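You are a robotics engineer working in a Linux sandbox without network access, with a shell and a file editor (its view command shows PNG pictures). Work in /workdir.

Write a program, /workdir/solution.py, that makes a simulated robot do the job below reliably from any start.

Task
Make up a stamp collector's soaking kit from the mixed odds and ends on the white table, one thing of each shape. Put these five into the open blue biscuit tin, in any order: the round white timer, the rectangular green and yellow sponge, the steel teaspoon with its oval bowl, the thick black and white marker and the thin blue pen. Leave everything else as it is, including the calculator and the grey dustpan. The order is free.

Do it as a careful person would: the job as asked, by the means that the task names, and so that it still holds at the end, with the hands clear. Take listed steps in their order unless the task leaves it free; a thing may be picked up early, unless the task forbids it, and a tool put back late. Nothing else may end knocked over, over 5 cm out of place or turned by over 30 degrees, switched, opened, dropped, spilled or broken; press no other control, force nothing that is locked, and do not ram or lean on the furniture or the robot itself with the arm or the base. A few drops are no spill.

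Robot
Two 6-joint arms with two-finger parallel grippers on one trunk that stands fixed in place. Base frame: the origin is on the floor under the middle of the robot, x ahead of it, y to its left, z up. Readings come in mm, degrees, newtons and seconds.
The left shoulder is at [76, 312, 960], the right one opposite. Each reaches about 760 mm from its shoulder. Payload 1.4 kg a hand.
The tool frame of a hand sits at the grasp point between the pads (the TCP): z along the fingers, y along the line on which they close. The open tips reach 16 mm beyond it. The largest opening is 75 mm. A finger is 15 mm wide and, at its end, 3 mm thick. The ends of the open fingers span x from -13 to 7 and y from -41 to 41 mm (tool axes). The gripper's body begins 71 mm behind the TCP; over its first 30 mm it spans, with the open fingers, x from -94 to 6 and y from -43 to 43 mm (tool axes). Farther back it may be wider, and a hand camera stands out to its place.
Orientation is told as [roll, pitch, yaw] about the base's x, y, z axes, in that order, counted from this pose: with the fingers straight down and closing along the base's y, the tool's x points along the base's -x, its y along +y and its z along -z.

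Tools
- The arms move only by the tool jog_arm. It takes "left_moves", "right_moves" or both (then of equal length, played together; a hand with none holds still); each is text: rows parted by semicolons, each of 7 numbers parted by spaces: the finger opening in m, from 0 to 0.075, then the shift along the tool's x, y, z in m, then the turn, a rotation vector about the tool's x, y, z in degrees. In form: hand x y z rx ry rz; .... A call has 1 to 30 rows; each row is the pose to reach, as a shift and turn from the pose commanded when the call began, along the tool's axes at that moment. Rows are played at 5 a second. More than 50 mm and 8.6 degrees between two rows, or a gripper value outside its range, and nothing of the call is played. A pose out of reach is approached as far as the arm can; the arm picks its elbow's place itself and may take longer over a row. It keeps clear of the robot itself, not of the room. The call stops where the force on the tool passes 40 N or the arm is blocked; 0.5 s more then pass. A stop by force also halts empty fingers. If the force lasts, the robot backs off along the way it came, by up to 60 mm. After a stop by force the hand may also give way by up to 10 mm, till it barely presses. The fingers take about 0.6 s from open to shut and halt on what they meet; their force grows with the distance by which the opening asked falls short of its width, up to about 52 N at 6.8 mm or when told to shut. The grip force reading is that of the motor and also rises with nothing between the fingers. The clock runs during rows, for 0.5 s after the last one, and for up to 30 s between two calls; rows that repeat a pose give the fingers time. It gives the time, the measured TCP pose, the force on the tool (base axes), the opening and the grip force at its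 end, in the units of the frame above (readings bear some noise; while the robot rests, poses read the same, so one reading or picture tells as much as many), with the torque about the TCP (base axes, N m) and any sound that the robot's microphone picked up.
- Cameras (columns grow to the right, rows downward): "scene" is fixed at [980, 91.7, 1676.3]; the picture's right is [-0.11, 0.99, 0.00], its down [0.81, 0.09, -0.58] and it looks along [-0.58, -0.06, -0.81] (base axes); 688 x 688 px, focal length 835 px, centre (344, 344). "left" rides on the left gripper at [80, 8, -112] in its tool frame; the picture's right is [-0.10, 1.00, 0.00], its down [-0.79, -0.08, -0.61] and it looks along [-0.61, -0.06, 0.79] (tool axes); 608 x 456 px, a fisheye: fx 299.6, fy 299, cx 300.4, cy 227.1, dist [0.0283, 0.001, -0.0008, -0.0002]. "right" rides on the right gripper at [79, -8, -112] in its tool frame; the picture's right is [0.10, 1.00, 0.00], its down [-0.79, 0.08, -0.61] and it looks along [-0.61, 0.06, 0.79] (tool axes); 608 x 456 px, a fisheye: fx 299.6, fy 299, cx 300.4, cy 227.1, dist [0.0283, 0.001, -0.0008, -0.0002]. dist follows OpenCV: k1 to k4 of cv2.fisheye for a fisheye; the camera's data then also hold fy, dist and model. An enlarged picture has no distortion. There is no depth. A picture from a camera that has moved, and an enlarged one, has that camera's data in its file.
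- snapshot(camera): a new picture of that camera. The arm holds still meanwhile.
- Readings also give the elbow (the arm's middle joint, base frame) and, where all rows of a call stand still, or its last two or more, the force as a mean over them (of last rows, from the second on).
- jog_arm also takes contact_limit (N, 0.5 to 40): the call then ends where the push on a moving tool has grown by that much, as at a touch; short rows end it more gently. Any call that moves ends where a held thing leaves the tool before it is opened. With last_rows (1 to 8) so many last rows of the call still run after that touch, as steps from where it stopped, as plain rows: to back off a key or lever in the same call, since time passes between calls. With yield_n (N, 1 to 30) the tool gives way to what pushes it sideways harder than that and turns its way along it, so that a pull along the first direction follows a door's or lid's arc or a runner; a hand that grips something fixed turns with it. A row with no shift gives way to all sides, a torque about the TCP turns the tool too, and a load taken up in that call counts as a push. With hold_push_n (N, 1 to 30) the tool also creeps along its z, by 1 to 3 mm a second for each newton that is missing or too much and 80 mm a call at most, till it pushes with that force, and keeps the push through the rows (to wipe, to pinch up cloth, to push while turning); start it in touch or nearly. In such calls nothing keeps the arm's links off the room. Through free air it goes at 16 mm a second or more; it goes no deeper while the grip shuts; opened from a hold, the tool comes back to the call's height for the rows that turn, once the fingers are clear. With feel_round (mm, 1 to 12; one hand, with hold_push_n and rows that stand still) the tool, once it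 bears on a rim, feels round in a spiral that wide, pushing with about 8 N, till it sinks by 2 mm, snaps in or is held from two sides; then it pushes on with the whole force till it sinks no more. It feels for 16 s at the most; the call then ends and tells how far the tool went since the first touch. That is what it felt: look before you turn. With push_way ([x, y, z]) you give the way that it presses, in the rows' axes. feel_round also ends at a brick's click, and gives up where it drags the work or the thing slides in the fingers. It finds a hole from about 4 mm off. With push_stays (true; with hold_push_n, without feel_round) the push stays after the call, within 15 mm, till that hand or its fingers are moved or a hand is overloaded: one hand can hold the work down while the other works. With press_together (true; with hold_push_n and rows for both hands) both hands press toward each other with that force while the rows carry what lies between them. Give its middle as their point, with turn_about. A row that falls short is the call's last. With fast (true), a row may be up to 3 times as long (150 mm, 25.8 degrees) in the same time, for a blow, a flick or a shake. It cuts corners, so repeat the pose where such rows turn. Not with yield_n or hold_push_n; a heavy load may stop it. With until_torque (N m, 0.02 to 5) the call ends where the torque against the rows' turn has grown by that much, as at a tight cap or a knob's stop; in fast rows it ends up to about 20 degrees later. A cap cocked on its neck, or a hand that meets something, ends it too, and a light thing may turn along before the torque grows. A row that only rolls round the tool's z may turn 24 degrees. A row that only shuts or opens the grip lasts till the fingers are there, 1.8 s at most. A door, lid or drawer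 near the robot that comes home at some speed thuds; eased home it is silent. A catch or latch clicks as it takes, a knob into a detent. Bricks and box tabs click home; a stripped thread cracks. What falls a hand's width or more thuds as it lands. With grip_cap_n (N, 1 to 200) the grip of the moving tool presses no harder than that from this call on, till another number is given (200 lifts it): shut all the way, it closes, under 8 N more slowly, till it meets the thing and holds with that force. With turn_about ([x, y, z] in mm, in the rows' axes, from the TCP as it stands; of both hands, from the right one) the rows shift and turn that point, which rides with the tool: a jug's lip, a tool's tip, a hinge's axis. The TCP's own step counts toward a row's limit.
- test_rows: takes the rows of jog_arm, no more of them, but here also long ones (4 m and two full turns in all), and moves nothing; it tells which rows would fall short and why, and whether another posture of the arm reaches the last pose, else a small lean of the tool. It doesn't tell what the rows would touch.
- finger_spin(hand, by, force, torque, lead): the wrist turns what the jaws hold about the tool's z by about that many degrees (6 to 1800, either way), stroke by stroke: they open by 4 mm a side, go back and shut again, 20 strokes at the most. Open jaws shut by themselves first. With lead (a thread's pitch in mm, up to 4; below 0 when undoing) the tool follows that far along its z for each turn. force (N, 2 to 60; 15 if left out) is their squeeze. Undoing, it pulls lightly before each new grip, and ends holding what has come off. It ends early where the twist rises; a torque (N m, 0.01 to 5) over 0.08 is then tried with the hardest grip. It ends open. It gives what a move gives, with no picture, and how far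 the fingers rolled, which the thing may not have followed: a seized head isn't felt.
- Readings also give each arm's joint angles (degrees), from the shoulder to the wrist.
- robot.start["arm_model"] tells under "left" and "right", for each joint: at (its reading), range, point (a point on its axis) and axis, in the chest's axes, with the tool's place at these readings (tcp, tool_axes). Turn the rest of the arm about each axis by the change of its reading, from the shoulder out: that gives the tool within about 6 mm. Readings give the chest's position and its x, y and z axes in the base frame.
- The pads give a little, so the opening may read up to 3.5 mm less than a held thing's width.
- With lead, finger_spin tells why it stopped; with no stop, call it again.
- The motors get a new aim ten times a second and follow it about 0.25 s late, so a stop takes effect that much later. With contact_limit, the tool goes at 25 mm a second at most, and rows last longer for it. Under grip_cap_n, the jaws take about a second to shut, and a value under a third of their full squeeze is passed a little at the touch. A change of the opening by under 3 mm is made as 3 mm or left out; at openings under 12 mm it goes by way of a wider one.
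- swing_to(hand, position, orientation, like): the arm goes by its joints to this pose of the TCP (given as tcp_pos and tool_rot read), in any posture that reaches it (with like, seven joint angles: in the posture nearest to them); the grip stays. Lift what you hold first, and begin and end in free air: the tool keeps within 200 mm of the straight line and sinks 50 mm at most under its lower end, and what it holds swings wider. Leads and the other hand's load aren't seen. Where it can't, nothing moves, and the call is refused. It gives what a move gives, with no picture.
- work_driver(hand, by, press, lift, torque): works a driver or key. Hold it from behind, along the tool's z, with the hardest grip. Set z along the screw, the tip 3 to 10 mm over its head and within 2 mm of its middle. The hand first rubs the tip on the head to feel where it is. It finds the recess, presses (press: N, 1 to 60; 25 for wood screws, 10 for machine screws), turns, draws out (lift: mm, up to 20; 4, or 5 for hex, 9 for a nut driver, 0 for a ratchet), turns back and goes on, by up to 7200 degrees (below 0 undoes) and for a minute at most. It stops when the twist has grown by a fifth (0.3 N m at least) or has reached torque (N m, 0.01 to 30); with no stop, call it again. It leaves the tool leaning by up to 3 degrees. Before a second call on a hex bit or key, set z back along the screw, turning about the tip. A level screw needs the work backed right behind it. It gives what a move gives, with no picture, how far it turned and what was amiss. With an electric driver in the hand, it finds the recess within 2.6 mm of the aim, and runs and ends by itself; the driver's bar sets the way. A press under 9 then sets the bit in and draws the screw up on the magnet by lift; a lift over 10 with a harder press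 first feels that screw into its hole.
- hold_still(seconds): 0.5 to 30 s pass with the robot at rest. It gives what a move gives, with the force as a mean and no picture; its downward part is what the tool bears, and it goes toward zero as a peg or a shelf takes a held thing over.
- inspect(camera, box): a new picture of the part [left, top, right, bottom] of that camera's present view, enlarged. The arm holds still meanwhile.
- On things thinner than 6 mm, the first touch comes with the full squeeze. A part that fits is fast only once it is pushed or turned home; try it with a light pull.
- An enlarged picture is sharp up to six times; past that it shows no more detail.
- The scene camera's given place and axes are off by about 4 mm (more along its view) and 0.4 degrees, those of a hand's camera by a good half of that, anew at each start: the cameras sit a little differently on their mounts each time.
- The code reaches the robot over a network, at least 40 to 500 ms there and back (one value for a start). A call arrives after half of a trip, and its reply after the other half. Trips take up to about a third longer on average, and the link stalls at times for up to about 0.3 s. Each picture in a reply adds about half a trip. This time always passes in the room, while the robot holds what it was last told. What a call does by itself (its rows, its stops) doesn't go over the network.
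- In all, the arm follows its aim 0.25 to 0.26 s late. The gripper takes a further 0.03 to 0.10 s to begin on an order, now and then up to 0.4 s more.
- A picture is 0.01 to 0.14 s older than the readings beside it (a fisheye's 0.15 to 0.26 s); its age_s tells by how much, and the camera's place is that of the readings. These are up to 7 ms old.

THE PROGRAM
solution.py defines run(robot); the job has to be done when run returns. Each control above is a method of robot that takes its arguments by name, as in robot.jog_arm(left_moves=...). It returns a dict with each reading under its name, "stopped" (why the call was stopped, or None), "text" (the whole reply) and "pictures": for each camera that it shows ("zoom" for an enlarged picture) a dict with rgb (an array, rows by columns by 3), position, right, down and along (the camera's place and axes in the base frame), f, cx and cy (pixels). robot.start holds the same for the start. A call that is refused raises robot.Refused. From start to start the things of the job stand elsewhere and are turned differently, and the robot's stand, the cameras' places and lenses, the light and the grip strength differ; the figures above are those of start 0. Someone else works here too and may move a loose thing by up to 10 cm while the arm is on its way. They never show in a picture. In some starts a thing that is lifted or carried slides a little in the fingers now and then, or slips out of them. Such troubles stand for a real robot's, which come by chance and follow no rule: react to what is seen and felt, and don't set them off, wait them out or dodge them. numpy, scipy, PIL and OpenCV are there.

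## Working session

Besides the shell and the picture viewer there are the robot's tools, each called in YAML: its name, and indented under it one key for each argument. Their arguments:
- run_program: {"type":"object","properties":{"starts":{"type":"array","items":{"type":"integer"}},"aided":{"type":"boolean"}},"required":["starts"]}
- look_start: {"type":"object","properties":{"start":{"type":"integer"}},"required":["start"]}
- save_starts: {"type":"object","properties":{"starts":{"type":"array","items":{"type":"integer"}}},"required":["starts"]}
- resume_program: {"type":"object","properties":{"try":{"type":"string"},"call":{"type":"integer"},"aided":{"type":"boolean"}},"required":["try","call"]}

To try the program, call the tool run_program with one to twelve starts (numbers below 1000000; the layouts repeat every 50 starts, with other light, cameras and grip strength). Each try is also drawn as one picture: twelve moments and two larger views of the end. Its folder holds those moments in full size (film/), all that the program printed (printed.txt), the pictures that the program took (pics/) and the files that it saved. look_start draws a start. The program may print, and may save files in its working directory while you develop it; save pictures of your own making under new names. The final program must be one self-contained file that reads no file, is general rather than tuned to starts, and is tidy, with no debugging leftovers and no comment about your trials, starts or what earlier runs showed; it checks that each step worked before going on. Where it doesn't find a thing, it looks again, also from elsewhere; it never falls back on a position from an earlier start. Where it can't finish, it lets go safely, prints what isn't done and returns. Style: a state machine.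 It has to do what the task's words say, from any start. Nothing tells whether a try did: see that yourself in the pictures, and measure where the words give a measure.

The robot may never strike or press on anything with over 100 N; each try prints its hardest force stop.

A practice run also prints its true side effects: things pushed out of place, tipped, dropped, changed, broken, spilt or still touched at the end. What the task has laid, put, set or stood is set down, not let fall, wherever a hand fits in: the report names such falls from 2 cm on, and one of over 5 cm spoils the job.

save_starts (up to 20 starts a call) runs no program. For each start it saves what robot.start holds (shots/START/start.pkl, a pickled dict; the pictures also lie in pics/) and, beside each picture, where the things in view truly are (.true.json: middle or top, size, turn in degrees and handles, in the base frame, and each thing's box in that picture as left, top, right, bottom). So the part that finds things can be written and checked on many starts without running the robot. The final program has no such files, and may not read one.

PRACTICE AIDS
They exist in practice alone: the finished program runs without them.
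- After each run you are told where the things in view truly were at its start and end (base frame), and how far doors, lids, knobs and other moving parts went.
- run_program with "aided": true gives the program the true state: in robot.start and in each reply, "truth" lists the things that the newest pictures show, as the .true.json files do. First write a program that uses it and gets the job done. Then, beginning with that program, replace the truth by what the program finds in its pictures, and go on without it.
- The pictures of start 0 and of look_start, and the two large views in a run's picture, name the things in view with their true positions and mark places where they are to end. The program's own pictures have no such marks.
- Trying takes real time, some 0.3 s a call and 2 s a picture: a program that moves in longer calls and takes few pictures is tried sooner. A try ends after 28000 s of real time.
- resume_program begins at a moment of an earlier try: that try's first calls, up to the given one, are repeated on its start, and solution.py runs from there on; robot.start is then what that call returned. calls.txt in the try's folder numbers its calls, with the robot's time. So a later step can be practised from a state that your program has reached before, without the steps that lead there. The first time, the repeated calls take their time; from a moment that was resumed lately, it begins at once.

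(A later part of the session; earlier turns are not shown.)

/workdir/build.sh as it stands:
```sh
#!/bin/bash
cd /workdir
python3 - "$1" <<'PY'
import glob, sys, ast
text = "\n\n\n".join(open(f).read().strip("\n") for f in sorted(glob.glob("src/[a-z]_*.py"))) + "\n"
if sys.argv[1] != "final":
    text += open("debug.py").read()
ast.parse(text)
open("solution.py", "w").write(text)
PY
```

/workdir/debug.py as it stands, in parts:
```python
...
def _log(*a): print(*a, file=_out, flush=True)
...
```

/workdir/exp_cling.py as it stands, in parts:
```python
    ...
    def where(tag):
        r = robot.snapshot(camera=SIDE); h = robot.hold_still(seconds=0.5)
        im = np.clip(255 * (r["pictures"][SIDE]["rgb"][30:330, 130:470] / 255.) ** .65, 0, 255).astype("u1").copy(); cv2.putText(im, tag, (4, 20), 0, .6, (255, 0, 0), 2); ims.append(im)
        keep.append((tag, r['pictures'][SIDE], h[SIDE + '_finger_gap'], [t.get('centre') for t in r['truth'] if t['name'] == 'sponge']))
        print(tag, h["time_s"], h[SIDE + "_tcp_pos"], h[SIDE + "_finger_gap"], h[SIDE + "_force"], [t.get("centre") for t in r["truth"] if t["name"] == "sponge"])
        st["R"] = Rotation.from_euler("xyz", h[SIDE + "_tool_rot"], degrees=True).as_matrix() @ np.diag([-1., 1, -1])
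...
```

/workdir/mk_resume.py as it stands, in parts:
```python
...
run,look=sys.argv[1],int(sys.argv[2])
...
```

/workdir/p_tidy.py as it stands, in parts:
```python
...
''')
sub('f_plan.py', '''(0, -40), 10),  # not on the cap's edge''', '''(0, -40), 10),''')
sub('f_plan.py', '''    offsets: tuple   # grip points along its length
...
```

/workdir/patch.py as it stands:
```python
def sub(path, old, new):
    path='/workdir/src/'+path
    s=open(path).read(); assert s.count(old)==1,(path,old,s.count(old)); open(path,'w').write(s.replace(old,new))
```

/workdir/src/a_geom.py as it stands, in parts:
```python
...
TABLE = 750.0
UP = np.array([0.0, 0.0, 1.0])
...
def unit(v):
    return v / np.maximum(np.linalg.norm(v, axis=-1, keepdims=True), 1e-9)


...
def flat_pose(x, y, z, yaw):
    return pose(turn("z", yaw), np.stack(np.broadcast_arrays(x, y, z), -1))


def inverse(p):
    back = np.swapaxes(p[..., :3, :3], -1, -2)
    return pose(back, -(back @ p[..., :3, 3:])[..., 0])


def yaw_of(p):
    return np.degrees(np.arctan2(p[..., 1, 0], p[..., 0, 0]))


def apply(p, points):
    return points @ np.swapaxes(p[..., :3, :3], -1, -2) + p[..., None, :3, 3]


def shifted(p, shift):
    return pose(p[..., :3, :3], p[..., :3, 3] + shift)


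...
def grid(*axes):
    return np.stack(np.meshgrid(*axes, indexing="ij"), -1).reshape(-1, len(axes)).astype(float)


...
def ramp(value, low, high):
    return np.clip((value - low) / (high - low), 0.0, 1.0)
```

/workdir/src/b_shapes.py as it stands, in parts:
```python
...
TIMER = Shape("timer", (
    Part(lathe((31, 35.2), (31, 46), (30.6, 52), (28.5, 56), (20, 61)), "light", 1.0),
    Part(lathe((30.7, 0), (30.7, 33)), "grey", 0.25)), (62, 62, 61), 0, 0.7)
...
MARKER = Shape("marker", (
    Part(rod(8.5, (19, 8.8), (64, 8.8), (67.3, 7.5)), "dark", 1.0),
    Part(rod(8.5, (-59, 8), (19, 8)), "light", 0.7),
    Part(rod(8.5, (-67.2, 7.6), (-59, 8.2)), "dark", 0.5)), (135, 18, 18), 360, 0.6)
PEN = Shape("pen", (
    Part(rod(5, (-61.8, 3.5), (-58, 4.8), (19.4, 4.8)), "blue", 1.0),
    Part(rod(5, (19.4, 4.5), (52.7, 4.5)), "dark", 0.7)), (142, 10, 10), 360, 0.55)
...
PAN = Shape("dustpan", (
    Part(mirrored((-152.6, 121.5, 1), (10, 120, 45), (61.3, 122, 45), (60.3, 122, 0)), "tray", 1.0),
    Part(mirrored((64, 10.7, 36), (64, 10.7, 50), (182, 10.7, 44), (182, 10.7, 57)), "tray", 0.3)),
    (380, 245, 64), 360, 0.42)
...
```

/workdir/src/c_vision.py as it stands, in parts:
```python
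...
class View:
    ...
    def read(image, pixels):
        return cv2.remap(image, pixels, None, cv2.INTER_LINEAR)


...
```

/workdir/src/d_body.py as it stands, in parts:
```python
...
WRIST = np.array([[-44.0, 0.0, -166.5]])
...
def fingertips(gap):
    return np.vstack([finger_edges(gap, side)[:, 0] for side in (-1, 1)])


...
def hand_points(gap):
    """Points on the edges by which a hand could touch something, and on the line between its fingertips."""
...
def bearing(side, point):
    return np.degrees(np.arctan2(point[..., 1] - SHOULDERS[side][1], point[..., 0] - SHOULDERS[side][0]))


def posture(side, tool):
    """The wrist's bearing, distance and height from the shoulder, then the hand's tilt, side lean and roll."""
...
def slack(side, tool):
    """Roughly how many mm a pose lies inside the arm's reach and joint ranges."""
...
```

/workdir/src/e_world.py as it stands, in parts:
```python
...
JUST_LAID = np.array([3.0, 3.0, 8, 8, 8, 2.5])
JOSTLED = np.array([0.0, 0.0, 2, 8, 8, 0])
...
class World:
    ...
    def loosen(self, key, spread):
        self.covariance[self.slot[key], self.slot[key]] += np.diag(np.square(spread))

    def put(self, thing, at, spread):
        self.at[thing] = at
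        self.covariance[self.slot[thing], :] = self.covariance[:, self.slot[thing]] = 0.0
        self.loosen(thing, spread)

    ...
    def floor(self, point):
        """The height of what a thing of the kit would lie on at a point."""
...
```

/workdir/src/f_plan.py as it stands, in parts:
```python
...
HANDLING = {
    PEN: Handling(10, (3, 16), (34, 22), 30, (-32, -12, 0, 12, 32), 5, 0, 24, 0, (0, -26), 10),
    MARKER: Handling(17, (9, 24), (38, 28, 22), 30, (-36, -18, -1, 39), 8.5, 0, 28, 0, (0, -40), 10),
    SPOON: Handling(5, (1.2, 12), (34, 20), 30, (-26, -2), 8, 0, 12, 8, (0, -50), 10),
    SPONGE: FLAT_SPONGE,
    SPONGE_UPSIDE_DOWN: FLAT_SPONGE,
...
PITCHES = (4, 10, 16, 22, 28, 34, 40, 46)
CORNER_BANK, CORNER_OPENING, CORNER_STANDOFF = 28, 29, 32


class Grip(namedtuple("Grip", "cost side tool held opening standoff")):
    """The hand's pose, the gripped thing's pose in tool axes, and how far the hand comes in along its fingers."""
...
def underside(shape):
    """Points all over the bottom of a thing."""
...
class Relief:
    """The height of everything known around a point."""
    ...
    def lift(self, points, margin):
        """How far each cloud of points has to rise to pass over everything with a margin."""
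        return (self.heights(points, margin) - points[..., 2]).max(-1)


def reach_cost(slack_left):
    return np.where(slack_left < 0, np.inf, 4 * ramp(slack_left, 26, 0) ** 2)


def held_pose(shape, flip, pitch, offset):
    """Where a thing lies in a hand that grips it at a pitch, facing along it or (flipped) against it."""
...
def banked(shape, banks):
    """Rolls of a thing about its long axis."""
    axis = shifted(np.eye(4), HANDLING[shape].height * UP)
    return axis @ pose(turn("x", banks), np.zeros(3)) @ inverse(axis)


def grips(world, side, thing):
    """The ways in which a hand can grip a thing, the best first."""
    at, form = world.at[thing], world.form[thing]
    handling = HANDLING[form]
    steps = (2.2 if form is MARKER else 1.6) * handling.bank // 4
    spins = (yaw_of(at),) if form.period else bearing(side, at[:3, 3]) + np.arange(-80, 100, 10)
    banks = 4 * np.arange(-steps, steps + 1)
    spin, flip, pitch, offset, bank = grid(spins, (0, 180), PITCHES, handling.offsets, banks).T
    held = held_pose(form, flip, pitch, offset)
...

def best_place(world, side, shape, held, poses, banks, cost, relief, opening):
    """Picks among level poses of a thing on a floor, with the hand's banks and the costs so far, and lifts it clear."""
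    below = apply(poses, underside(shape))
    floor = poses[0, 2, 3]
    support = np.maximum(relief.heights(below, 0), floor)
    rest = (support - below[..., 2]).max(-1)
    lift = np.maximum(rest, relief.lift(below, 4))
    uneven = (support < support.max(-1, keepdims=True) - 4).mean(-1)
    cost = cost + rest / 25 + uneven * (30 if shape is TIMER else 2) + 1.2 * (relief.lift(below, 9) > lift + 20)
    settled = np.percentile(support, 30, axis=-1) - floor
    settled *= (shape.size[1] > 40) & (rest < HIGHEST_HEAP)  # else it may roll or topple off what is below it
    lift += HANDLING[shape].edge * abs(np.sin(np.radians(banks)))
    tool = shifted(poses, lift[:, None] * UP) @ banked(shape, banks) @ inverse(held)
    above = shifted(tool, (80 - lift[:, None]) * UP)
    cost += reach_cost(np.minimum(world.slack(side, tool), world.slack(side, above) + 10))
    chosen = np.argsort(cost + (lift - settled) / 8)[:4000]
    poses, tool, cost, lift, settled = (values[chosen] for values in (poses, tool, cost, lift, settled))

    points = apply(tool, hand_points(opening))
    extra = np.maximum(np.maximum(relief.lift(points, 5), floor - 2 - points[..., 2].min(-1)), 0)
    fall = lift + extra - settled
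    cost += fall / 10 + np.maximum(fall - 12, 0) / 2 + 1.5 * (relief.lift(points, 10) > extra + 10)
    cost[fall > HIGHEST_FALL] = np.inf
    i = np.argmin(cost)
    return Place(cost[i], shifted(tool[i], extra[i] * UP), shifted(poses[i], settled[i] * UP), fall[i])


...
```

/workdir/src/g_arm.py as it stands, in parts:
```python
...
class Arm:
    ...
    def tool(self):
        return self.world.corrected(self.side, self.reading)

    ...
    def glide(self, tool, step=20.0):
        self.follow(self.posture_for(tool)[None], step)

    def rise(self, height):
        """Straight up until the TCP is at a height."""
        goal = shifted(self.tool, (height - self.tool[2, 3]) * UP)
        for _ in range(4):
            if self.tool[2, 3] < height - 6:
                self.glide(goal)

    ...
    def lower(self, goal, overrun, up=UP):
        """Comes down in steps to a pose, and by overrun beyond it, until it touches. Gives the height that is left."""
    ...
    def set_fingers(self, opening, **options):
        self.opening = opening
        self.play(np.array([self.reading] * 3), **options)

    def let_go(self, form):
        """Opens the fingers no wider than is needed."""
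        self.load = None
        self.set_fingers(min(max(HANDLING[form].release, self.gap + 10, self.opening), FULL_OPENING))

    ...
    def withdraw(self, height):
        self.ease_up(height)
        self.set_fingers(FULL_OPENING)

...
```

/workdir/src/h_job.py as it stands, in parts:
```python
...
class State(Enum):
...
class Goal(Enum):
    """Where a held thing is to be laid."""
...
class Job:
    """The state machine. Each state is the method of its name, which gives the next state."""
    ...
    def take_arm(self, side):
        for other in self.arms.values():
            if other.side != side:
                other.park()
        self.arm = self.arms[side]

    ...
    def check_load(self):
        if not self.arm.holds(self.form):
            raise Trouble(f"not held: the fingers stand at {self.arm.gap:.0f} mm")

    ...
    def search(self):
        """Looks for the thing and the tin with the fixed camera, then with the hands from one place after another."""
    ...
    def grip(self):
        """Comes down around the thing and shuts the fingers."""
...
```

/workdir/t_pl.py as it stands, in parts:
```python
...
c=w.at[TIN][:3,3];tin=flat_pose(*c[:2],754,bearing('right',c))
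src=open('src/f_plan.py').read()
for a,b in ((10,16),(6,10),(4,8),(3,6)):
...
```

resume_program:
  try: "047_start87"
  call: 165
  aided: true

```text
start 87: the program ran to its end; ended at 251 s after 33 calls; force stops 0; side effects: marker is still touched; picture: runs/050_start87/film.png
truly, at the start (base frame, mm): kitchen timer middle [655.0, 230.0, 771.0], turned -90.0 degrees; biscuit tin top [691.0, -87.0, 754.0], turned -77.0 degrees; sponge middle [638.0, 125.0, 770.0]; marker pen middle [715.0, 170.0, 763.0], turned -90.0 degrees; teaspoon middle [478.0, -198.0, 757.0], turned 121.0 degrees; pen middle [617.0, -411.0, 755.0], turned 77.0 degrees
truly, at the end (base frame, mm): kitchen timer middle [656.0, 230.0, 771.0], turned -90.0 degrees; biscuit tin top [689.0, -84.0, 754.0], turned -78.0 degrees; sponge middle [681.0, -59.0, 774.0]; marker pen middle [719.0, 170.0, 763.0], turned -91.0 degrees; teaspoon middle [690.0, -120.0, 761.0], turned -165.0 degrees; pen middle [686.0, -95.0, 758.0], turned 18.0 degrees; dustpan middle [733.0, 170.0, 782.0], turned -180.0 degrees; dial middle [656.0, 230.0, 802.0], turned to 0.0 degrees (shut 0.0, open 355.0); bowl middle [841.0, 365.0, 779.0], turned -90.0 degrees; biscuit tin middle [689.0, -84.0, 792.0], turned -78.0 degrees; calculator middle [945.0, 0.0, 760.0], turned -90.0 degrees; sticky notes middle [870.0, -150.0, 755.0], turned -90.0 degrees
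truly, parts that move: dial turns from 0 (shut) to 355 (open) degrees: 0 at the start, 0 to 0 on the way, 0 at the end
```

```bash
cd /workdir && sed 's/  */ /g' runs/050_start87/out.txt | cut -c1-220; ls runs/050_start87; python3 - <<'EOF'
import cv2,glob,numpy as np
fs=sorted(glob.glob('/workdir/runs/050_start87/x*.jpg'))
ims=[cv2.resize(cv2.imread(f)[60:330,170:440],None,fx=1.4,fy=1.4) for f in fs]
cv2.imwrite('/workdir/pics/xb.png',np.hstack(ims))
EOF
```

```text
[4] CHOOSE teaspoon
 travel miss [-0.3 0.1 0. 1.1 0.2 -1.2] goal post [-40. 300. 230. 10. 0. 0.] slack 36 now [-40. 300. 231. 10. 0. 0.] J [-40.3, 4.0, 0.0, 90.5, 75.6, 89.7, -0.2]
 grip marker left cost 7.0 RELAY xyz [710. 169. 773.] post [ 37. -1. -78.] slack 14 bank 36 open 38 standoff 0
[5] APPROACH marker
 travel miss [ 0.1 0.1 0.2 0.7 1. -1.7] goal post [-15. 563. 46. 38. -2. -76.] slack 4 now [-15. 562. 47. 38. -2. -76.] J [14.7, 67.8, 0.0, 34.7, 39.3, 88.1, -75.9]
 look#0 left +bisc0.65/0.4 -time1.00/1.0 +mark0.90/1.0 +dust0.81/0.6 err [ 2. -0.2 -1.3 0.7 -6.7 -2.9] TRUE tin [689.0, -84.0, 792.0]
[8] AIM marker
 lower 25/0 3/16 2/15 12/14 10/9 9/5 -2/4 7/4 -> left -1.4 lat(tool) [-0.6 -0.5 -0.3] rot [ 0.1 -0. 0. ] F [9.0, -2.5, -1.2] at [709. 169. 799.]
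 look#1 left +time0.96/1.0 +mark0.79/0.8 +dust0.87/0.5 err [ 1.9 0.1 -1. 3.1 -6.3 -2. ] TRUE tin [689.0, -84.0, 792.0]
 TRUE aimed ([715.0, 170.0, 763.0], -90.0) tool [711.8 170.2 799.1] gap 38.7
 est [719.2 166.8 750.5]
 lower 10/10 5/6 3/4 2/4 1/4 0/4 -0/4 -0/-6 -> left 5.2 lat(tool) [0.4 3.5 2.9] rot [-1.3 -0.2 -0. ] F [6.5, -1.1, 1.6] at [714. 169. 779.]
 TRUE down ([716.0, 170.0, 763.0], -90.0) tool [714.2 169.1 778.6] gap 38.5
 fingers 26 -> 26.0 force 0.1 moved [-3.8 0.3 -4.3]
 TRUE narrow ([716.0, 170.0, 763.0], -90.0) tool [710.4 169.4 774.3] gap 26.0
 TRUE glide ([716.0, 170.0, 763.0], -90.0) tool [710.9 169.2 774. ] gap 26.0
 fingers 0.0 -> 15.1 force 28.6 moved [-0.9 1. -0.5]
 TRUE shut ([719.0, 170.0, 763.0], -91.0) tool [710. 170.2 773.5] gap 15.1
cpu 2 s, calls 33
calls.txt
film
film.png
look000.jpg
look001.jpg
out.txt
pics
printed.txt
shots.pkl
solution.py
x018_aimed.jpg
x027_down.jpg
x029_narrow.jpg
x031_glide.jpg
x033_shut.jpg
```

View /workdir/pics/xb.png

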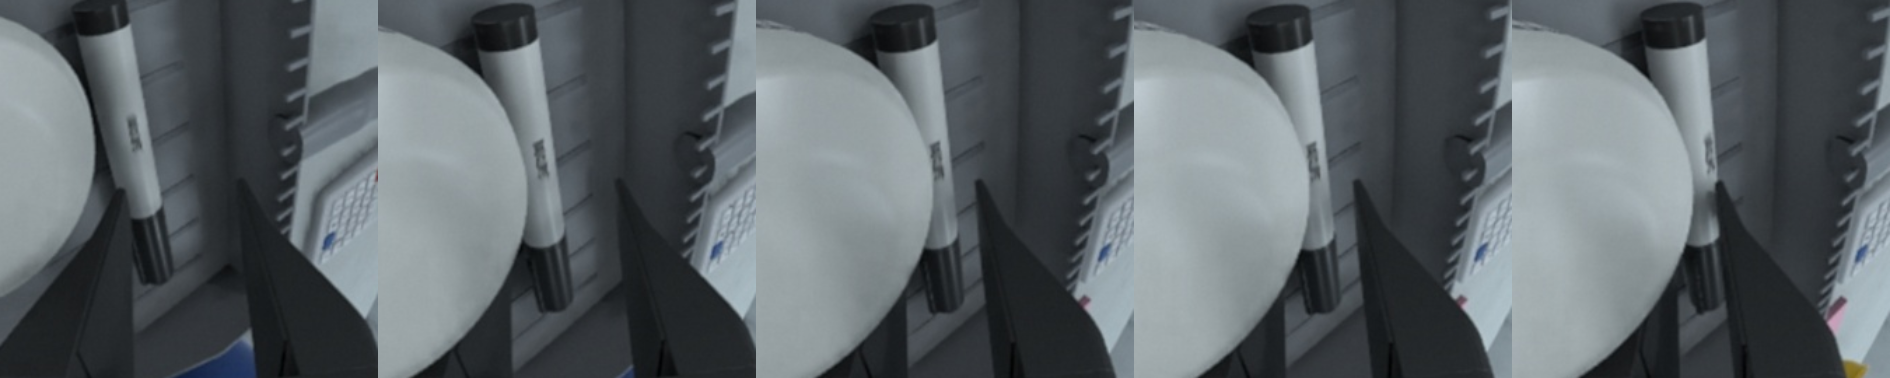

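```bash
cd /workdir && cat > x_bank.py <<'EOF'

import os
def _true(job, tag):
    rep = job.robot.snapshot(camera=job.arm.side)
    t = [t for t in rep.get('truth', []) if t['name'] == 'marker pen']
    _log('   TRUE', tag, t and (t[0]['centre'], t[0]['yaw']), 'tool', job.arm.tool[:3, 3], 'gap', job.arm.gap)
_grip0 = Job.grip
_E = [0.0]
def _grip(self):
    g = self.chosen_grip
    out = unit(g.tool[:3, 2] * [1, 1, 0]); out = unit(g.tool[:3, 1] * [1, 1, 0]) * np.sign(g.tool[2, 1])
    self.chosen_grip = g._replace(tool=shifted(g.tool, _E[0] * out))
    _true(self, 'aimed')
    return _grip0(self)
Job.grip = _grip
def _run(self):
    home = None
    for e in ERRS:
        _E[0] = e; self.thing = MARKER; w = self.world
        try:
            self.take_arm('left')
            self.chosen_grip = g = grips(w, 'left', MARKER)[0]
            _log('=== e', e, 'at', w.at[MARKER][:3, 3], 'bank %.0f' % np.degrees(np.arcsin(g.tool[2, 1])), 'standoff', g.standoff, 'cost %.1f' % g.cost)
            s = State.APPROACH
            while s not in (State.LIFT, State.CHOOSE):
                was = w.at[MARKER][:3, 3].copy(); s = getattr(self, s.name.lower())()
            if s is State.CHOOSE: continue
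            home = was if home is None else home
            self.check_load(); arm = self.arm; arm.load, arm.held = MARKER, self.chosen_grip.held
            arm.rise(arm.tool[2, 3] + 25); self.check_load(); _log('   RESULT held', e, 'standoff', self.chosen_grip.standoff, arm.gap)
            goal = shifted(self.chosen_grip.tool, (home - was) * [1, 1, 0])
            arm.lower(goal, 4.0); at = arm.tool @ arm.held; arm.let_go(MARKER); arm.set_fingers(40)
            w.put(MARKER, flat_pose(*at[:2, 3], 753.5, yaw_of(at)), JUST_LAID)
        except Trouble as t:
            _log('   RESULT MISS', e, 'standoff', self.chosen_grip.standoff, t); self.arm.let_go(MARKER)
        self.arm.withdraw(TABLE + 120); w.loosen(PAN, JOSTLED); self.arm.look([MARKER]); _true(self, 'after')
        if MARKER not in w.at: break
Job.run = _run
ERRS = (-4, -7, -4, -10, -2, 0, 2, 0, 4, 0, 0)
EOF
python3 mk_resume.py 047_start87 25 x_bank.py
```

```text
(no output)
```

resume_program:
  try: "047_start87"
  call: 165
  aided: true

```text
start 87: the program ran to its end; ended at 625 s after 425 calls; force stops 0; side effects: none; picture: runs/051_start87/film.png
truly, at the start (base frame, mm): kitchen timer middle [655.0, 230.0, 771.0], turned -90.0 degrees; biscuit tin top [691.0, -87.0, 754.0], turned -77.0 degrees; sponge middle [638.0, 125.0, 770.0]; marker pen middle [715.0, 170.0, 763.0], turned -90.0 degrees; teaspoon middle [478.0, -198.0, 757.0], turned 121.0 degrees; pen middle [617.0, -411.0, 755.0], turned 77.0 degrees
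truly, at the end (base frame, mm): kitchen timer middle [670.0, 231.0, 771.0], turned -89.0 degrees; biscuit tin top [689.0, -84.0, 754.0], turned -78.0 degrees; sponge middle [681.0, -59.0, 774.0]; marker pen middle [739.0, 165.0, 761.0], turned -97.0 degrees; teaspoon middle [690.0, -120.0, 761.0], turned -165.0 degrees; pen middle [686.0, -95.0, 758.0], turned 18.0 degrees; dial middle [670.0, 231.0, 802.0], turned to 0.0 degrees (shut 0.0, open 355.0); dustpan middle [751.0, 172.0, 782.0], turned -180.0 degrees; bowl middle [841.0, 365.0, 779.0], turned -90.0 degrees; biscuit tin middle [689.0, -84.0, 792.0], turned -78.0 degrees; calculator middle [945.0, 0.0, 760.0], turned -90.0 degrees; sticky notes middle [870.0, -150.0, 755.0], turned -90.0 degrees
truly, parts that move: dial turns from 0 (shut) to 355 (open) degrees: 0 at the start, 0 to 0 on the way, 0 at the end
```

```bash
cd /workdir; d=$(ls -d runs/*/ | tail -1); echo $d; grep -E "===|RESULT|TRUE a|TRUE |lower|fingers (2|0)|EXC|!!|STOP" $d/out.txt | grep -v look | sed 's/  */ /g' | cut -c1-200
```

```text
runs/051_start87/
=== e -4 at [718.8 166.9 750.6] bank 36 standoff 0 cost 7.0
 lower 16/0 11/16 11/15 1/10 5/10 11/8 6/4 0/2 5/2 -> left -2.5 lat(tool) [-0.4 -0.3 -0.2] rot [-0.1 0. 0. ] F [3.0, -0.8, 0.3] at [709. 169. 798.]
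 TRUE aimed ([715.0, 170.0, 763.0], -90.0) tool [710.8 169.4 797.4] gap 37.7
 lower 18/0 -4/4 1/4 1/4 -2/4 1/4 3/4 1/4 0/4 0/4 1/4 0/4 -0/4 -0/4 1/4 -1/-24 -> left 3.7 lat(tool) [ 1.3 -0. -0.3] rot [0.1 0. 0.2] F [-2.0, -0.2, 0.2] at [706. 171. 777.]
 fingers 26 -> 25.2 force 0.1 moved [-5.6 1.1 -3.6]
 fingers 0.0 -> 0.0 force 39.5 moved [ 0.4 1. -3.3]
 RESULT MISS -4 standoff 0 not held: the fingers stand at 0 mm
 TRUE after ([756.0, 170.0, 761.0], -89.0) tool [694.5 174.3 874.2] gap 74.6
=== e -7 at [757.3 168.4 753.4] bank 48 standoff 32 cost 16.6
 lower 5/16 4/16 14/15 10/10 6/6 4/4 5/4 -> left -0.2 lat(tool) [-0.6 -0.2 -0.1] rot [-0. -0. 0.] F [4.4, -0.2, 2.0] at [721. 174. 821.]
 lower 8/9 8/6 5/4 4/2 -> left -2.7 lat(tool) [ 0.4 -0.7 -0.9] rot [0.2 0.3 0.2] F [-6.0, 2.0, 1.5] at [721. 176. 797.]
 lower 6/6 6/5 2/2 2/3 3/2 -> left -0.5 lat(tool) [0.2 0.3 0.2] rot [ 0.1 -0.2 -0. ] F [-9.4, 2.5, 2.3] at [746. 171. 779.]
 fingers 21 -> 20.8 force 0.0 moved [-0.3 -0.2 -0.5]
 lower 3/3 3/2 -> left -9.1 lat(tool) [-0.8 4.7 5.4] rot [-0.3 0. 0. ] F [-15.4, 3.3, 3.7] at [752. 169. 772.]
 fingers 0.0 -> 15.6 force 26.5 moved [-0.2 0.2 0.5]
 RESULT held -7 standoff 32 15.6
 lower -3/0 4/16 10/16 14/13 12/7 -1/4 4/4 2/4 3/4 0/4 0/3 -> left -1.0 lat(tool) [0.6 0.6 0.6] rot [-0.4 0. 0. ] F [-6.8, 1.9, 3.7] at [708. 169. 772.]
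 TRUE after ([719.0, 171.0, 761.0], -92.0) tool [699.8 172.6 870.8] gap 74.9
=== e -4 at [721.6 169.5 752.9] bank 44 standoff 0 cost 8.8
 lower 20/16 15/16 14/13 6/7 3/5 3/4 5/4 -> left 0.7 lat(tool) [-0.1 -0.6 -0.5] rot [ 0.2 -0.1 0.1] F [-2.6, 1.6, 2.2] at [710. 171. 801.]
 TRUE aimed ([719.0, 171.0, 761.0], -92.0) tool [711.2 171.3 801.2] gap 39.0
 lower 12/11 5/7 5/4 1/4 0/4 0/4 0/4 -0/-10 -> left 5.3 lat(tool) [0.7 2.4 2.2] rot [-0.5 0.2 -0. ] F [-10.5, 2.8, 3.2] at [711. 171. 778.]
 fingers 26 -> 27.0 force 0.1 moved [-3.7 -0.2 -3.5]
 fingers 0.0 -> 0.0 force 16.3 moved [-0.5 -0.1 -1.5]
 RESULT MISS -4 standoff 0 not held: the fingers stand at 0 mm
 TRUE after ([731.0, 171.0, 761.0], -93.0) tool [693.7 175.4 872.2] gap 74.4
=== e -10 at [727.8 170.4 752.9] bank 44 standoff 0 cost 9.2
 lower 20/16 17/16 12/14 3/9 9/8 9/4 -1/2 -0/2 8/2 -> left -5.0 lat(tool) [ 0.2 -1.3 -1.3] rot [ 0.5 0. -0.1] F [2.5, -1.2, 1.5] at [715. 173. 795.]
 TRUE aimed ([731.0, 171.0, 761.0], -93.0) tool [716.6 175.5 795.1] gap 38.2
 lower 15/0 0/4 -1/4 -1/4 -0/4 3/4 1/4 -0/4 -0/4 1/4 0/4 0/4 0/4 -0/4 -1/-24 -> left 4.9 lat(tool) [ 0.3 -2.7 -2.6] rot [1.5 0.4 0.3] F [2.1, -0.7, -0.8] at [703. 173. 778.]
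 fingers 26 -> 25.7 force 0.1 moved [-4.3 -0.1 -3.7]
 fingers 0.0 -> 0.0 force 0.1 moved [-3. 0.4 -5.4]
 RESULT MISS -10 standoff 0 not held: the fingers stand at 0 mm
 TRUE after ([732.0, 171.0, 761.0], -93.0) tool [692.3 175.9 875.7] gap 74.6
=== e -2 at [727.4 170.7 753.1] bank 44 standoff 0 cost 9.2
 lower 23/16 5/16 17/14 3/7 9/6 0/4 6/4 -> left 0.3 lat(tool) [-0.2 -0.5 -0.4] rot [0.1 0. 0.1] F [-4.2, 1.4, 1.9] at [716. 172. 800.]
 TRUE aimed ([732.0, 171.0, 761.0], -93.0) tool [717.7 175.4 801.2] gap 39.5
 lower 11/11 8/7 3/4 1/4 0/4 0/4 1/4 -1/-10 -> left 6.1 lat(tool) [0. 1.9 1.9] rot [-0.5 0. 0.3] F [-1.9, 0.4, 2.2] at [718. 172. 779.]
 fingers 26 -> 27.6 force 0.1 moved [-3.2 -0.2 -4.4]
 fingers 0.0 -> 15.1 force 30.3 moved [-0.1 0.2 -2. ]
 RESULT held -2 standoff 0 15.1
 lower -3/0 3/11 2/10 12/9 5/5 0/4 7/4 -1/4 1/4 -> left -0.0 lat(tool) [-0.5 0.4 0.4] rot [-0.4 -0.1 0.3] F [-4.2, 0.6, 3.1] at [707. 168. 773.]
 TRUE after ([724.0, 167.0, 761.0], -93.0) tool [702. 170.6 870.9] gap 74.9
=== e 0 at [720. 166.7 753.1] bank 44 standoff 0 cost 8.1
 lower 19/16 13/16 17/16 10/11 6/7 6/5 5/4 1/2 -> left 0.2 lat(tool) [0.6 0.5 0.5] rot [-0.1 0. 0.1] F [1.1, -0.7, 1.2] at [710. 169. 800.]
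 TRUE aimed ([724.0, 167.0, 761.0], -93.0) tool [711.4 170.1 800.7] gap 36.9
 lower 10/11 7/7 5/4 0/4 0/4 0/4 -0/-6 -> left 5.1 lat(tool) [-0. 2.2 2.2] rot [-0.8 0.1 -0. ] F [3.2, -1.4, 1.3] at [713. 168. 778.]
 fingers 26 -> 25.7 force 0.0 moved [-2.5 0.5 -2.8]
 fingers 0.0 -> 15.6 force 28.3 moved [ 0. 0.5 -2.4]
 RESULT held 0 standoff 0 15.6
 lower 2/10 8/9 -2/6 1/6 7/6 3/4 6/4 0/4 1/4 -> left -0.8 lat(tool) [0.5 1.1 1. ] rot [-0.5 -0.2 -0.1] F [-3.8, 0.4, 2.7] at [710. 169. 772.]
 TRUE after ([728.0, 166.0, 761.0], -95.0) tool [704.5 171.5 870.7] gap 74.9
=== e 2 at [722.3 166.2 753.2] bank 44 standoff 0 cost 8.2
 lower 15/16 10/16 19/16 12/10 9/6 2/4 2/3 -> left 0.4 lat(tool) [-0.7 0.2 0.2] rot [-0.1 0.1 0.1] F [-13.1, 4.1, 2.2] at [712. 167. 800.]
 TRUE aimed ([728.0, 166.0, 761.0], -95.0) tool [714.3 170. 801.6] gap 39.5
 lower 14/11 3/6 5/5 -0/4 1/4 -0/4 0/4 -0/-10 -> left 6.5 lat(tool) [1.1 0.6 0.5] rot [-0.1 -0.1 0.2] F [2.0, -0.8, 0.6] at [715. 169. 779.]
 fingers 26 -> 27.3 force 0.1 moved [-4.8 0.7 -4. ]
 fingers 0.0 -> 0.0 force 16.6 moved [ 3.6 -0.5 3.6]
 RESULT MISS 2 standoff 0 not held: the fingers stand at 0 mm
 TRUE after ([736.0, 166.0, 761.0], -95.0) tool [700.4 172.7 872.4] gap 74.6
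=== e 0 at [729.8 166.2 753.1] bank 44 standoff 0 cost 8.9
 lower 19/16 11/15 8/11 10/8 9/4 -> left 0.5 lat(tool) [ 0.4 -1.8 -1.7] rot [0.9 0.1 0.1] F [-7.1, 1.6, 1.3] at [717. 169. 800.]
 TRUE aimed ([736.0, 166.0, 761.0], -95.0) tool [718. 170.4 801.9] gap 39.0
 lower 5/12 10/10 4/5 4/4 -0/4 0/4 0/4 -0/-6 -> left 5.6 lat(tool) [-0.8 1.7 1.7] rot [-0.9 -0. 0.2] F [-7.6, 2.1, 2.3] at [722. 167. 779.]
 fingers 26 -> 27.3 force 0.0 moved [-2.6 -0.2 -3.8]
 fingers 0.0 -> 15.3 force 25.9 moved [-1. 0.4 -2.1]
 RESULT held 0 standoff 0 15.3
 lower -8/0 14/12 -2/7 -1/8 7/8 8/5 -0/4 3/4 4/4 -1/3 1/4 -> left -0.7 lat(tool) [-0.5 1.6 1.6] rot [-0.6 -0. 0. ] F [3.4, -1.0, 0.7] at [711. 168. 772.]
 TRUE after ([730.0, 168.0, 761.0], -95.0) tool [703.5 173.7 869.4] gap 74.9
=== e 4 at [723. 168.4 753.2] bank 44 standoff 0 cost 9.0
 lower 17/16 13/16 17/16 14/13 6/7 11/5 1/2 -> left 0.1 lat(tool) [ 0.7 -0.9 -0.9] rot [0.4 0.1 0.2] F [-7.1, 2.0, 2.1] at [711. 171. 800.]
 TRUE aimed ([730.0, 168.0, 761.0], -95.0) tool [712.4 172. 800.7] gap 38.0
 lower 1/0 12/11 -3/6 2/7 10/6 -1/4 1/4 0/4 1/4 -1/-9 -> left 5.5 lat(tool) [-0.1 2.8 2.7] rot [-1. -0.1 -0. ] F [0.0, 0.3, 0.9] at [721. 169. 778.]
 fingers 26 -> 25.7 force 0.1 moved [-4. 0.3 -4.4]
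 fingers 0.0 -> 15.3 force 27.3 moved [ 0.2 0.1 -1.1]
 RESULT held 4 standoff 0 15.3
 lower 2/9 7/8 -2/5 0/6 4/6 2/4 1/4 6/4 1/4 0/4 -> left -0.6 lat(tool) [-0.5 2. 2. ] rot [-0.8 -0.1 -0. ] F [-6.6, 2.4, 3.1] at [716. 168. 772.]
 TRUE after ([736.0, 169.0, 761.0], -96.0) tool [709.5 172.8 873.9] gap 74.9
=== e 0 at [727.9 169.5 753.1] bank 44 standoff 0 cost 9.4
 lower 12/16 17/16 16/16 11/11 8/7 8/4 4/2 -> left -2.9 lat(tool) [ 0.2 -0.6 -0.6] rot [ 0.6 0.2 -0.1] F [-10.4, 2.5, 0.6] at [717. 172. 797.]
 TRUE aimed ([736.0, 169.0, 761.0], -96.0) tool [717. 173.8 796.4] gap 39.3
 lower 2/9 8/9 7/5 0/4 0/4 -0/4 -0/-6 -> left 6.1 lat(tool) [0.7 2.3 2.2] rot [-0.8 0.1 0.5] F [0.0, -0.2, 0.9] at [721. 172. 779.]
 fingers 26 -> 25.7 force 0.1 moved [-4. 0.3 -4. ]
 fingers 0.0 -> 15.1 force 30.2 moved [-0.1 -0.4 -0.5]
 RESULT held 0 standoff 0 15.1
 lower -8/0 5/13 2/11 11/11 9/6 2/4 1/4 4/4 0/4 0/4 -> left -0.1 lat(tool) [-0.2 1.4 1.4] rot [-0.5 0.1 0.1] F [-6.1, 1.3, 3.5] at [711. 168. 773.]
 TRUE after ([729.0, 165.0, 762.0], -96.0) tool [703.3 171. 873.2] gap 74.9
=== e 0 at [720.2 165.5 753.4] bank 44 standoff 0 cost 8.2
 lower 17/16 11/16 19/16 9/12 10/8 12/4 -> left -0.3 lat(tool) [ 0.6 -2.8 -2.8] rot [1. 0.1 0. ] F [-10.2, 2.5, 1.1] at [706. 169. 800.]
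 TRUE aimed ([729.0, 165.0, 762.0], -96.0) tool [707.2 169.9 800.7] gap 39.5
 lower 5/11 8/9 8/6 0/4 -0/4 0/4 -1/4 -0/-10 -> left 6.2 lat(tool) [0.2 2.7 2.6] rot [-0.9 0. 0.2] F [1.4, -0.1, -0.5] at [714. 167. 779.]
 fingers 26 -> 27.3 force 0.1 moved [-4.5 1.4 -4.2]
 fingers 0.0 -> 0.0 force 18.2 moved [ 2.8 -0.1 3.4]
 RESULT MISS 0 standoff 0 not held: the fingers stand at 0 mm
 TRUE after ([739.0, 165.0, 761.0], -97.0) tool [697.8 171.3 873.9] gap 74.9
```

```bash
cd /workdir && cat > p.py <<'EOF'
from patch import sub
sub('f_plan.py','''CORNER_BANK, CORNER_OPENING, CORNER_STANDOFF = 28, 29, 32
''','''CORNER_BANKS, CORNER_OPENING, CORNER_STANDOFF = range(28, 61, 4), 29, 32
SKEWS, FINGER_WIDTH = (-40, -25, 25, 40), 20.0
STEEP = 32  # fingers that are banked more than this may roll a rod away

# How the fingers come to a thing: how wide open, how far lengthwise, how far askew and how banked.
Style = namedtuple("Style", "price opening standoff skew banks")
''')
s=open('src/f_plan.py').read()
a=s.index('def grips(world, side, thing):'); b=s.index('def best_place(')
s=s[:a]+'''def styles(shape):
    """A rod can also be taken out of a corner, or be gripped askew: it swings into line as the fingers close."""
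    handling = HANDLING[shape]
    usual, steps = handling.openings[0], int(1.6 * handling.bank // 4)
    banks = range(-4 * steps, 4 * steps + 1, 4)
    found = [Style((usual - opening) / 6, opening, 0, 0, banks) for opening in handling.openings]
    if shape in (PEN, MARKER):
        found.append(Style(3.5, CORNER_OPENING, CORNER_STANDOFF, 0, np.outer((-1, 1), CORNER_BANKS).ravel()))
        for skew in SKEWS:
            opening = (usual + FINGER_WIDTH * abs(np.sin(np.radians(skew)))) / np.cos(np.radians(skew))
            found.append(Style(abs(skew) / 10, opening, 0, skew, range(-24, 25, 4)))
    return found


def grips_in_style(world, side, thing, style, relief):
    at, form = world.at[thing], world.form[thing]
    handling = HANDLING[form]
    spins = (yaw_of(at),) if form.period else bearing(side, at[:3, 3]) + np.arange(-80, 100, 10)
    spin, flip, pitch, offset, bank = grid(spins, (0, 180), PITCHES, handling.offsets, style.banks).T
    held = held_pose(form, flip, pitch, offset)
    base = np.maximum(world.floor(at[:3, 3]), at[2, 3] - 3)
    in_line = flat_pose(*at[:2, 3], base, spin) @ flat_pose(offset, 0, 0, style.skew) @ flat_pose(-offset, 0, 0, 0)
    leaning = in_line @ banked(form, bank)
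    tool = leaning @ inverse(held)
    rise = base + handling.tips - apply(tool, fingertips(handling.width))[..., 2].min(-1)
    tool = shifted(tool, leaning[:, :3, 2] * (rise / leaning[:, 2, 2])[:, None])

    cost = style.price + reach_cost(world.slack(side, tool)) + 3 * (bank / max(handling.bank, 12)) ** 2
    cost += (offset / 28) ** 2 + ((pitch - 16) / 30) ** 2 + (posture(side, tool)[:, 5] / 110) ** 2
    cost += 4 * ramp(abs(bank), STEEP, STEEP + 6)
    failures = sum(np.linalg.norm(apply(tool - failed, WRIST), axis=(1, 2)) < 30 for failed in world.failed_grips)
    cost += np.maximum(failures - 1, 0)  # one failure may be chance
    if style.skew:
        cost[relief.lift(apply(in_line, underside(form)), 7) > 0] = np.inf
    tool, held, cost = (values[np.isfinite(cost)] for values in (tool, held, cost))

    hand = hand_points(style.opening)
    if style.standoff:  # into a corner the fingers feel their way
        hand = np.vstack([hand - style.standoff * UP, hand[hand[:, 2] < -style.standoff]])
    points = apply(tool, hand)
    for margin, price in ((0, np.inf), (2, 4.0), (4, 3.0), (7, 1.5), (12, 0.7)):
        cost += np.where(relief.lift(points, margin) > 1 - margin / 2, price, 0.0)
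    return [Grip(cost[i], side, tool[i], held[i], style.opening, style.standoff)
            for i in np.flatnonzero(np.isfinite(cost))]


def grips(world, side, thing):
    """The ways in which a hand can grip a thing, the best first."""
    relief = Relief(world, world.at[thing][:3, 3], 280.0, 1.0, without=thing)
    found = [grip for style in styles(world.form[thing]) for grip in grips_in_style(world, side, thing, style, relief)]
    return sorted(found, key=lambda grip: grip.cost)


'''+s[b:]
open('src/f_plan.py','w').write(s)
EOF
cp src_bak_047/f_plan.py src/f_plan.py; python3 p.py
cat > x_bank.py <<'EOF'

def _true(job, tag):
    rep = job.robot.snapshot(camera=job.arm.side)
    t = [t for t in rep.get('truth', []) if t['name'] == 'marker pen']
    _log('   TRUE', tag, t and (t[0]['centre'], t[0]['yaw']), 'tool', job.arm.tool[:3, 3], 'gap', job.arm.gap)
_styles0 = styles; _want = ['any']
def styles(shape):
    found = _styles0(shape)
    if shape is not MARKER: return found
    return [s for s in found if {'any': True, 'skew': s.skew, 'corner': s.standoff, 'plain': not s.skew and not s.standoff}[_want[0]]]
def _run(self):
    w = self.world
    self.thing = TIMER; self.take_arm('left'); self.chosen_grip = grips(w, 'left', TIMER)[0]; self.goals = [Goal.RELAY] * 2
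    s = State.APPROACH
    while s is not State.CHOOSE: s = getattr(self, s.name.lower())()
    home = w.at[MARKER].copy()
    for e in ERRS:
        self.thing = MARKER; _want[0] = e
        try:
            gs = grips(w, 'left', MARKER)
            if not gs: _want[0] = 'any'; gs = grips(w, 'left', MARKER)
            self.chosen_grip = g = gs[0]
            s = State.APPROACH
            while s not in (State.LIFT, State.CHOOSE):
                was = w.at[MARKER].copy(); s = getattr(self, s.name.lower())()
            g = self.chosen_grip
            tag = '%s at %s bank %.0f pitch %.0f standoff %.0f open %.0f cost %.1f slack %.0f' % (_want[0], was[:2, 3].round(), np.degrees(np.arcsin(g.tool[2, 1])), np.degrees(np.arcsin(abs(g.held[0, 2]))), g.standoff, g.opening, g.cost, w.slack('left', g.tool))
            if s is State.CHOOSE: continue
            self.check_load(); arm = self.arm; arm.load, arm.held = MARKER, g.held
            arm.rise(arm.tool[2, 3] + 25); self.check_load(); _log('   RESULT held', tag, arm.gap); arm.look()
            at = flat_pose(*home[:3, 3], yaw_of(home))
            opts = [at @ banked(MARKER, b) @ inverse(g.held) for b in sorted(range(-56, 57, 4), key=abs)]
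            goal = [t for t in opts if w.slack('left', t) > 8][0]
            goal = shifted(goal, (753.5 - apply(goal, fingertips(17))[:, 2].min()) * UP)
            arm.glide(shifted(goal, 25 * UP), 10.); arm.lower(goal, 3.0); at = arm.tool @ arm.held; arm.let_go(MARKER); arm.set_fingers(40)
            w.put(MARKER, flat_pose(*at[:2, 3], 753.5, yaw_of(at)), JUST_LAID)
        except Trouble as t:
            _log('   RESULT MISS', tag, t); self.arm.let_go(MARKER)
        self.arm.withdraw(TABLE + 120); w.loosen(PAN, JOSTLED); self.arm.look([MARKER]); _true(self, 'after')
        if MARKER not in w.at: break
Job.run = _run
ERRS = ('skew', 'skew', 'skew', 'plain', 'skew', 'plain', 'corner', 'skew', 'corner', 'plain', 'corner', 'skew')
EOF
python3 mk_resume.py 047_start87 25 x_bank.py
```

```text
(no output)
```

resume_program:
  try: "047_start87"
  call: 165
  aided: true

```text
start 87: the program ran to its end; ended at 734 s after 522 calls; force stops 0; side effects: none; picture: runs/052_start87/film.png
truly, at the start (base frame, mm): kitchen timer middle [655.0, 230.0, 771.0], turned -90.0 degrees; biscuit tin top [691.0, -87.0, 754.0], turned -77.0 degrees; sponge middle [638.0, 125.0, 770.0]; marker pen middle [715.0, 170.0, 763.0], turned -90.0 degrees; teaspoon middle [478.0, -198.0, 757.0], turned 121.0 degrees; pen middle [617.0, -411.0, 755.0], turned 77.0 degrees
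truly, at the end (base frame, mm): kitchen timer middle [523.0, -22.0, 767.0], turned -72.0 degrees; biscuit tin top [689.0, -84.0, 754.0], turned -78.0 degrees; sponge middle [681.0, -59.0, 774.0]; marker pen middle [728.0, 161.0, 762.0], turned -99.0 degrees; teaspoon middle [690.0, -120.0, 761.0], turned -165.0 degrees; pen middle [686.0, -95.0, 758.0], turned 18.0 degrees; dustpan middle [755.0, 167.0, 782.0], turned 178.0 degrees; bowl middle [841.0, 365.0, 779.0], turned -90.0 degrees; biscuit tin middle [689.0, -84.0, 792.0], turned -78.0 degrees; dial middle [523.0, -22.0, 798.0], turned to 0.0 degrees (shut 0.0, open 355.0); calculator middle [945.0, 0.0, 760.0], turned -90.0 degrees; sticky notes middle [870.0, -150.0, 755.0], turned -90.0 degrees
truly, parts that move: dial turns from 0 (shut) to 355 (open) degrees: 0 at the start, 0 to 0 on the way, 0 at the end
```

```bash
cd /workdir; d=$(ls -d runs/*/ | tail -1); echo $d; cat $d/printed.txt | tail; grep -E "===|RESULT|TRUE a|held|fingers (2|0)|EXC|!!|STOP" $d/out.txt | grep -v look | sed 's/  */ /g' | cut -c1-200
```

```text
runs/052_start87/
 fingers 0.0 -> 61.1 force 30.4 moved [-0.7 -0.6 -2.2]
 held [0. 0. 0. 0. 0. 0.] match 0.70 shown 0.61 n 7 gap 61.1
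 held [0. 0. 0. 0. 0. 0.] match 0.67 shown 0.62 n 7 gap 61.1
 fingers 26 -> 25.7 force 0.2 moved [-8.4 2. -6. ]
 fingers 0.0 -> 15.6 force 26.4 moved [2.5 1.2 1.4]
 RESULT held skew at [718. 168.] bank 24 pitch 40 standoff 0 open 51 cost 6.7 slack 12 15.3
 held [0. 0. 0. 0. 0. 0.] match 0.45 shown 0.63 n 9 gap 15.3
 TRUE after ([723.0, 165.0, 763.0], -95.0) tool [710.1 175.4 868.4] gap 74.9
 fingers 26 -> 26.0 force 0.3 moved [-2.4 2.4 -1.8]
 fingers 0.0 -> 16.9 force 29.9 moved [ 0.4 0.9 -0.7]
 RESULT held skew at [725. 164.] bank 24 pitch 46 standoff 0 open 66 cost 10.5 slack 20 16.9
 held [0. 0. 0. 0. 0. 0.] match 0.53 shown 0.81 n 9 gap 16.9
 TRUE after ([719.0, 160.0, 763.0], -90.0) tool [689. 134.4 862.5] gap 74.9
 fingers 26 -> 27.3 force 0.5 moved [-4.4 2.7 -1.9]
 fingers 0.0 -> 16.9 force 30.1 moved [1.7 0.3 0.7]
 RESULT held skew at [719. 160.] bank 24 pitch 46 standoff 0 open 51 cost 9.0 slack 14 16.6
 held [0. 0. 0. 0. 0. 0.] match 0.44 shown 0.53 n 9 gap 16.6
 TRUE after ([728.0, 165.0, 763.0], -96.0) tool [695.8 135.8 867.7] gap 74.6
 fingers 26 -> 26.3 force 0.0 moved [-5.8 1.2 -3.2]
 fingers 0.0 -> 15.6 force 26.8 moved [ 2.4 -0.4 -2.4]
 RESULT held plain at [727. 166.] bank 36 pitch 22 standoff 0 open 38 cost 10.9 slack 5 15.6
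 held [-0.1 0.3 -0.7 3.6 0.9 3.4] match 0.76 shown 0.68 n 9 gap 15.6
 TRUE after ([726.0, 169.0, 763.0], -92.0) tool [703.1 176.6 871.3] gap 74.9
 fingers 26 -> 27.3 force 0.1 moved [-5.7 1.8 -4.3]
 fingers 0.0 -> 16.6 force 29.2 moved [ 3.9 -0.6 2.6]
 RESULT held skew at [725. 169.] bank 24 pitch 46 standoff 0 open 51 cost 10.4 slack 8 16.4
 held [0. 0. 0. 0. 0. 0.] match 0.32 shown 0.68 n 9 gap 16.4
 TRUE after ([733.0, 164.0, 763.0], -97.0) tool [707.8 137.1 868.2] gap 74.6
 fingers 26 -> 26.5 force 0.0 moved [-0.9 0.4 -3.6]
 fingers 0.0 -> 15.1 force 30.2 moved [ 0.8 0.3 -1.3]
 RESULT held plain at [732. 166.] bank 40 pitch 22 standoff 0 open 38 cost 11.6 slack 14 15.1
 held [ 0. -0.6 0.1 3.6 0.9 3.5] match 0.72 shown 0.67 n 9 gap 15.1
 TRUE after ([725.0, 166.0, 763.0], -93.0) tool [698.3 176.3 871.1] gap 74.9
 fingers 21 -> 21.1 force 0.1 moved [ 0.1 -0.2 0.2]
 fingers 0.0 -> 0.0 force 19.1 moved [-1.8 0.1 -3.6]
 RESULT MISS corner at [724. 169.] bank 36 pitch 28 standoff 32 open 29 cost 13.3 slack 10 not held: the fingers stand at 0 mm
 TRUE after ([756.0, 165.0, 761.0], -93.0) tool [705.9 187.2 875.6] gap 74.9
 fingers 21 -> 20.0 force 0.1 moved [ 1. -0.7 1. ]
 fingers 0.0 -> 0.0 force 37.6 moved [ 0.4 -0.3 1.2]
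 RESULT MISS any at [751. 168.] bank 48 pitch 22 standoff 32 open 29 cost 17.1 slack 21 not held: the fingers stand at 0 mm
 TRUE after ([774.0, 164.0, 761.0], -92.0) tool [725.9 180.4 872.4] gap 74.4
 fingers 21 -> 20.8 force 0.6 moved [ 0.9 -0.9 1.8]
 fingers 0.0 -> 15.1 force 30.3 moved [ 0.2 -0.5 0.7]
 RESULT held corner at [769. 168.] bank 52 pitch 22 standoff 32 open 29 cost 20.1 slack 13 15.1
 held [0.1 0.6 0.6 4.3 0.5 3.7] match 0.87 shown 0.69 n 9 gap 15.1
 TRUE after ([730.0, 166.0, 761.0], -94.0) tool [702.7 178.5 872.8] gap 74.9
 fingers 26 -> 27.3 force 0.0 moved [-2.2 0.9 -3.5]
 fingers 0.0 -> 15.6 force 30.5 moved [ 0.9 -0.2 -2. ]
 RESULT held plain at [724. 171.] bank 36 pitch 22 standoff 0 open 38 cost 10.4 slack 7 15.6
 held [-0.1 1. -0.5 3.3 0.8 3.3] match 0.84 shown 0.68 n 9 gap 15.6
 TRUE after ([730.0, 165.0, 761.0], -92.0) tool [696.3 178.4 869.1] gap 74.9
 fingers 21 -> 20.3 force 0.0 moved [ 0.8 -0.1 0.4]
 fingers 0.0 -> 15.9 force 28.1 moved [-0.1 -0.8 -0.2]
 RESULT held corner at [723. 170.] bank 36 pitch 28 standoff 32 open 29 cost 14.1 slack 7 15.6
 held [ 0.3 -2.7 1.5 2.2 0.9 2.9] match 0.66 shown 0.65 n 9 gap 15.6
 TRUE after ([732.0, 165.0, 761.0], -95.0) tool [715.2 173.7 874.3] gap 74.6
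 fingers 26 -> 27.3 force 0.6 moved [-1.8 1.4 -2.6]
 fingers 0.0 -> 15.6 force 31.3 moved [3.3 0.5 2. ]
 RESULT held skew at [727. 168.] bank 24 pitch 46 standoff 0 open 51 cost 10.3 slack 3 15.3
 held [0. 0. 0. 0. 0. 0.] match 0.28 shown 0.56 n 9 gap 15.3
 TRUE after ([728.0, 161.0, 762.0], -99.0) tool [713. 193.4 869.3] gap 74.9
```

```bash
cd /workdir && grep -A3 "RESULT held skew" runs/052_start87/out.txt | grep -o "look#[0-9]*" | tr '\n' ' '; python3 - <<'EOF'
import cv2,re,numpy as np
L=open('/workdir/runs/052_start87/out.txt').read().split('\n')
ids=[]
for i,l in enumerate(L):
    if 'RESULT held' in l:
        for x in L[i:i+4]:
            m=re.search(r'look#(\d+)',x)
            if m: ids.append((int(m.group(1)),l.split()[2]));break
ims=[]
for i,t in ids[:8]:
    im=cv2.resize(cv2.imread('/workdir/runs/052_start87/look%03d.jpg'%i)[0:380,130:470],None,fx=1.25,fy=1.25); cv2.putText(im,t,(5,20),0,.7,(0,255,255),2); ims.append(im)
cv2.imwrite('/workdir/pics/xb.png',np.vstack([np.hstack(ims[:4]),np.hstack(ims[4:8])]))
EOF
```

```text
look#7 look#11 look#15 look#23 look#50 
```

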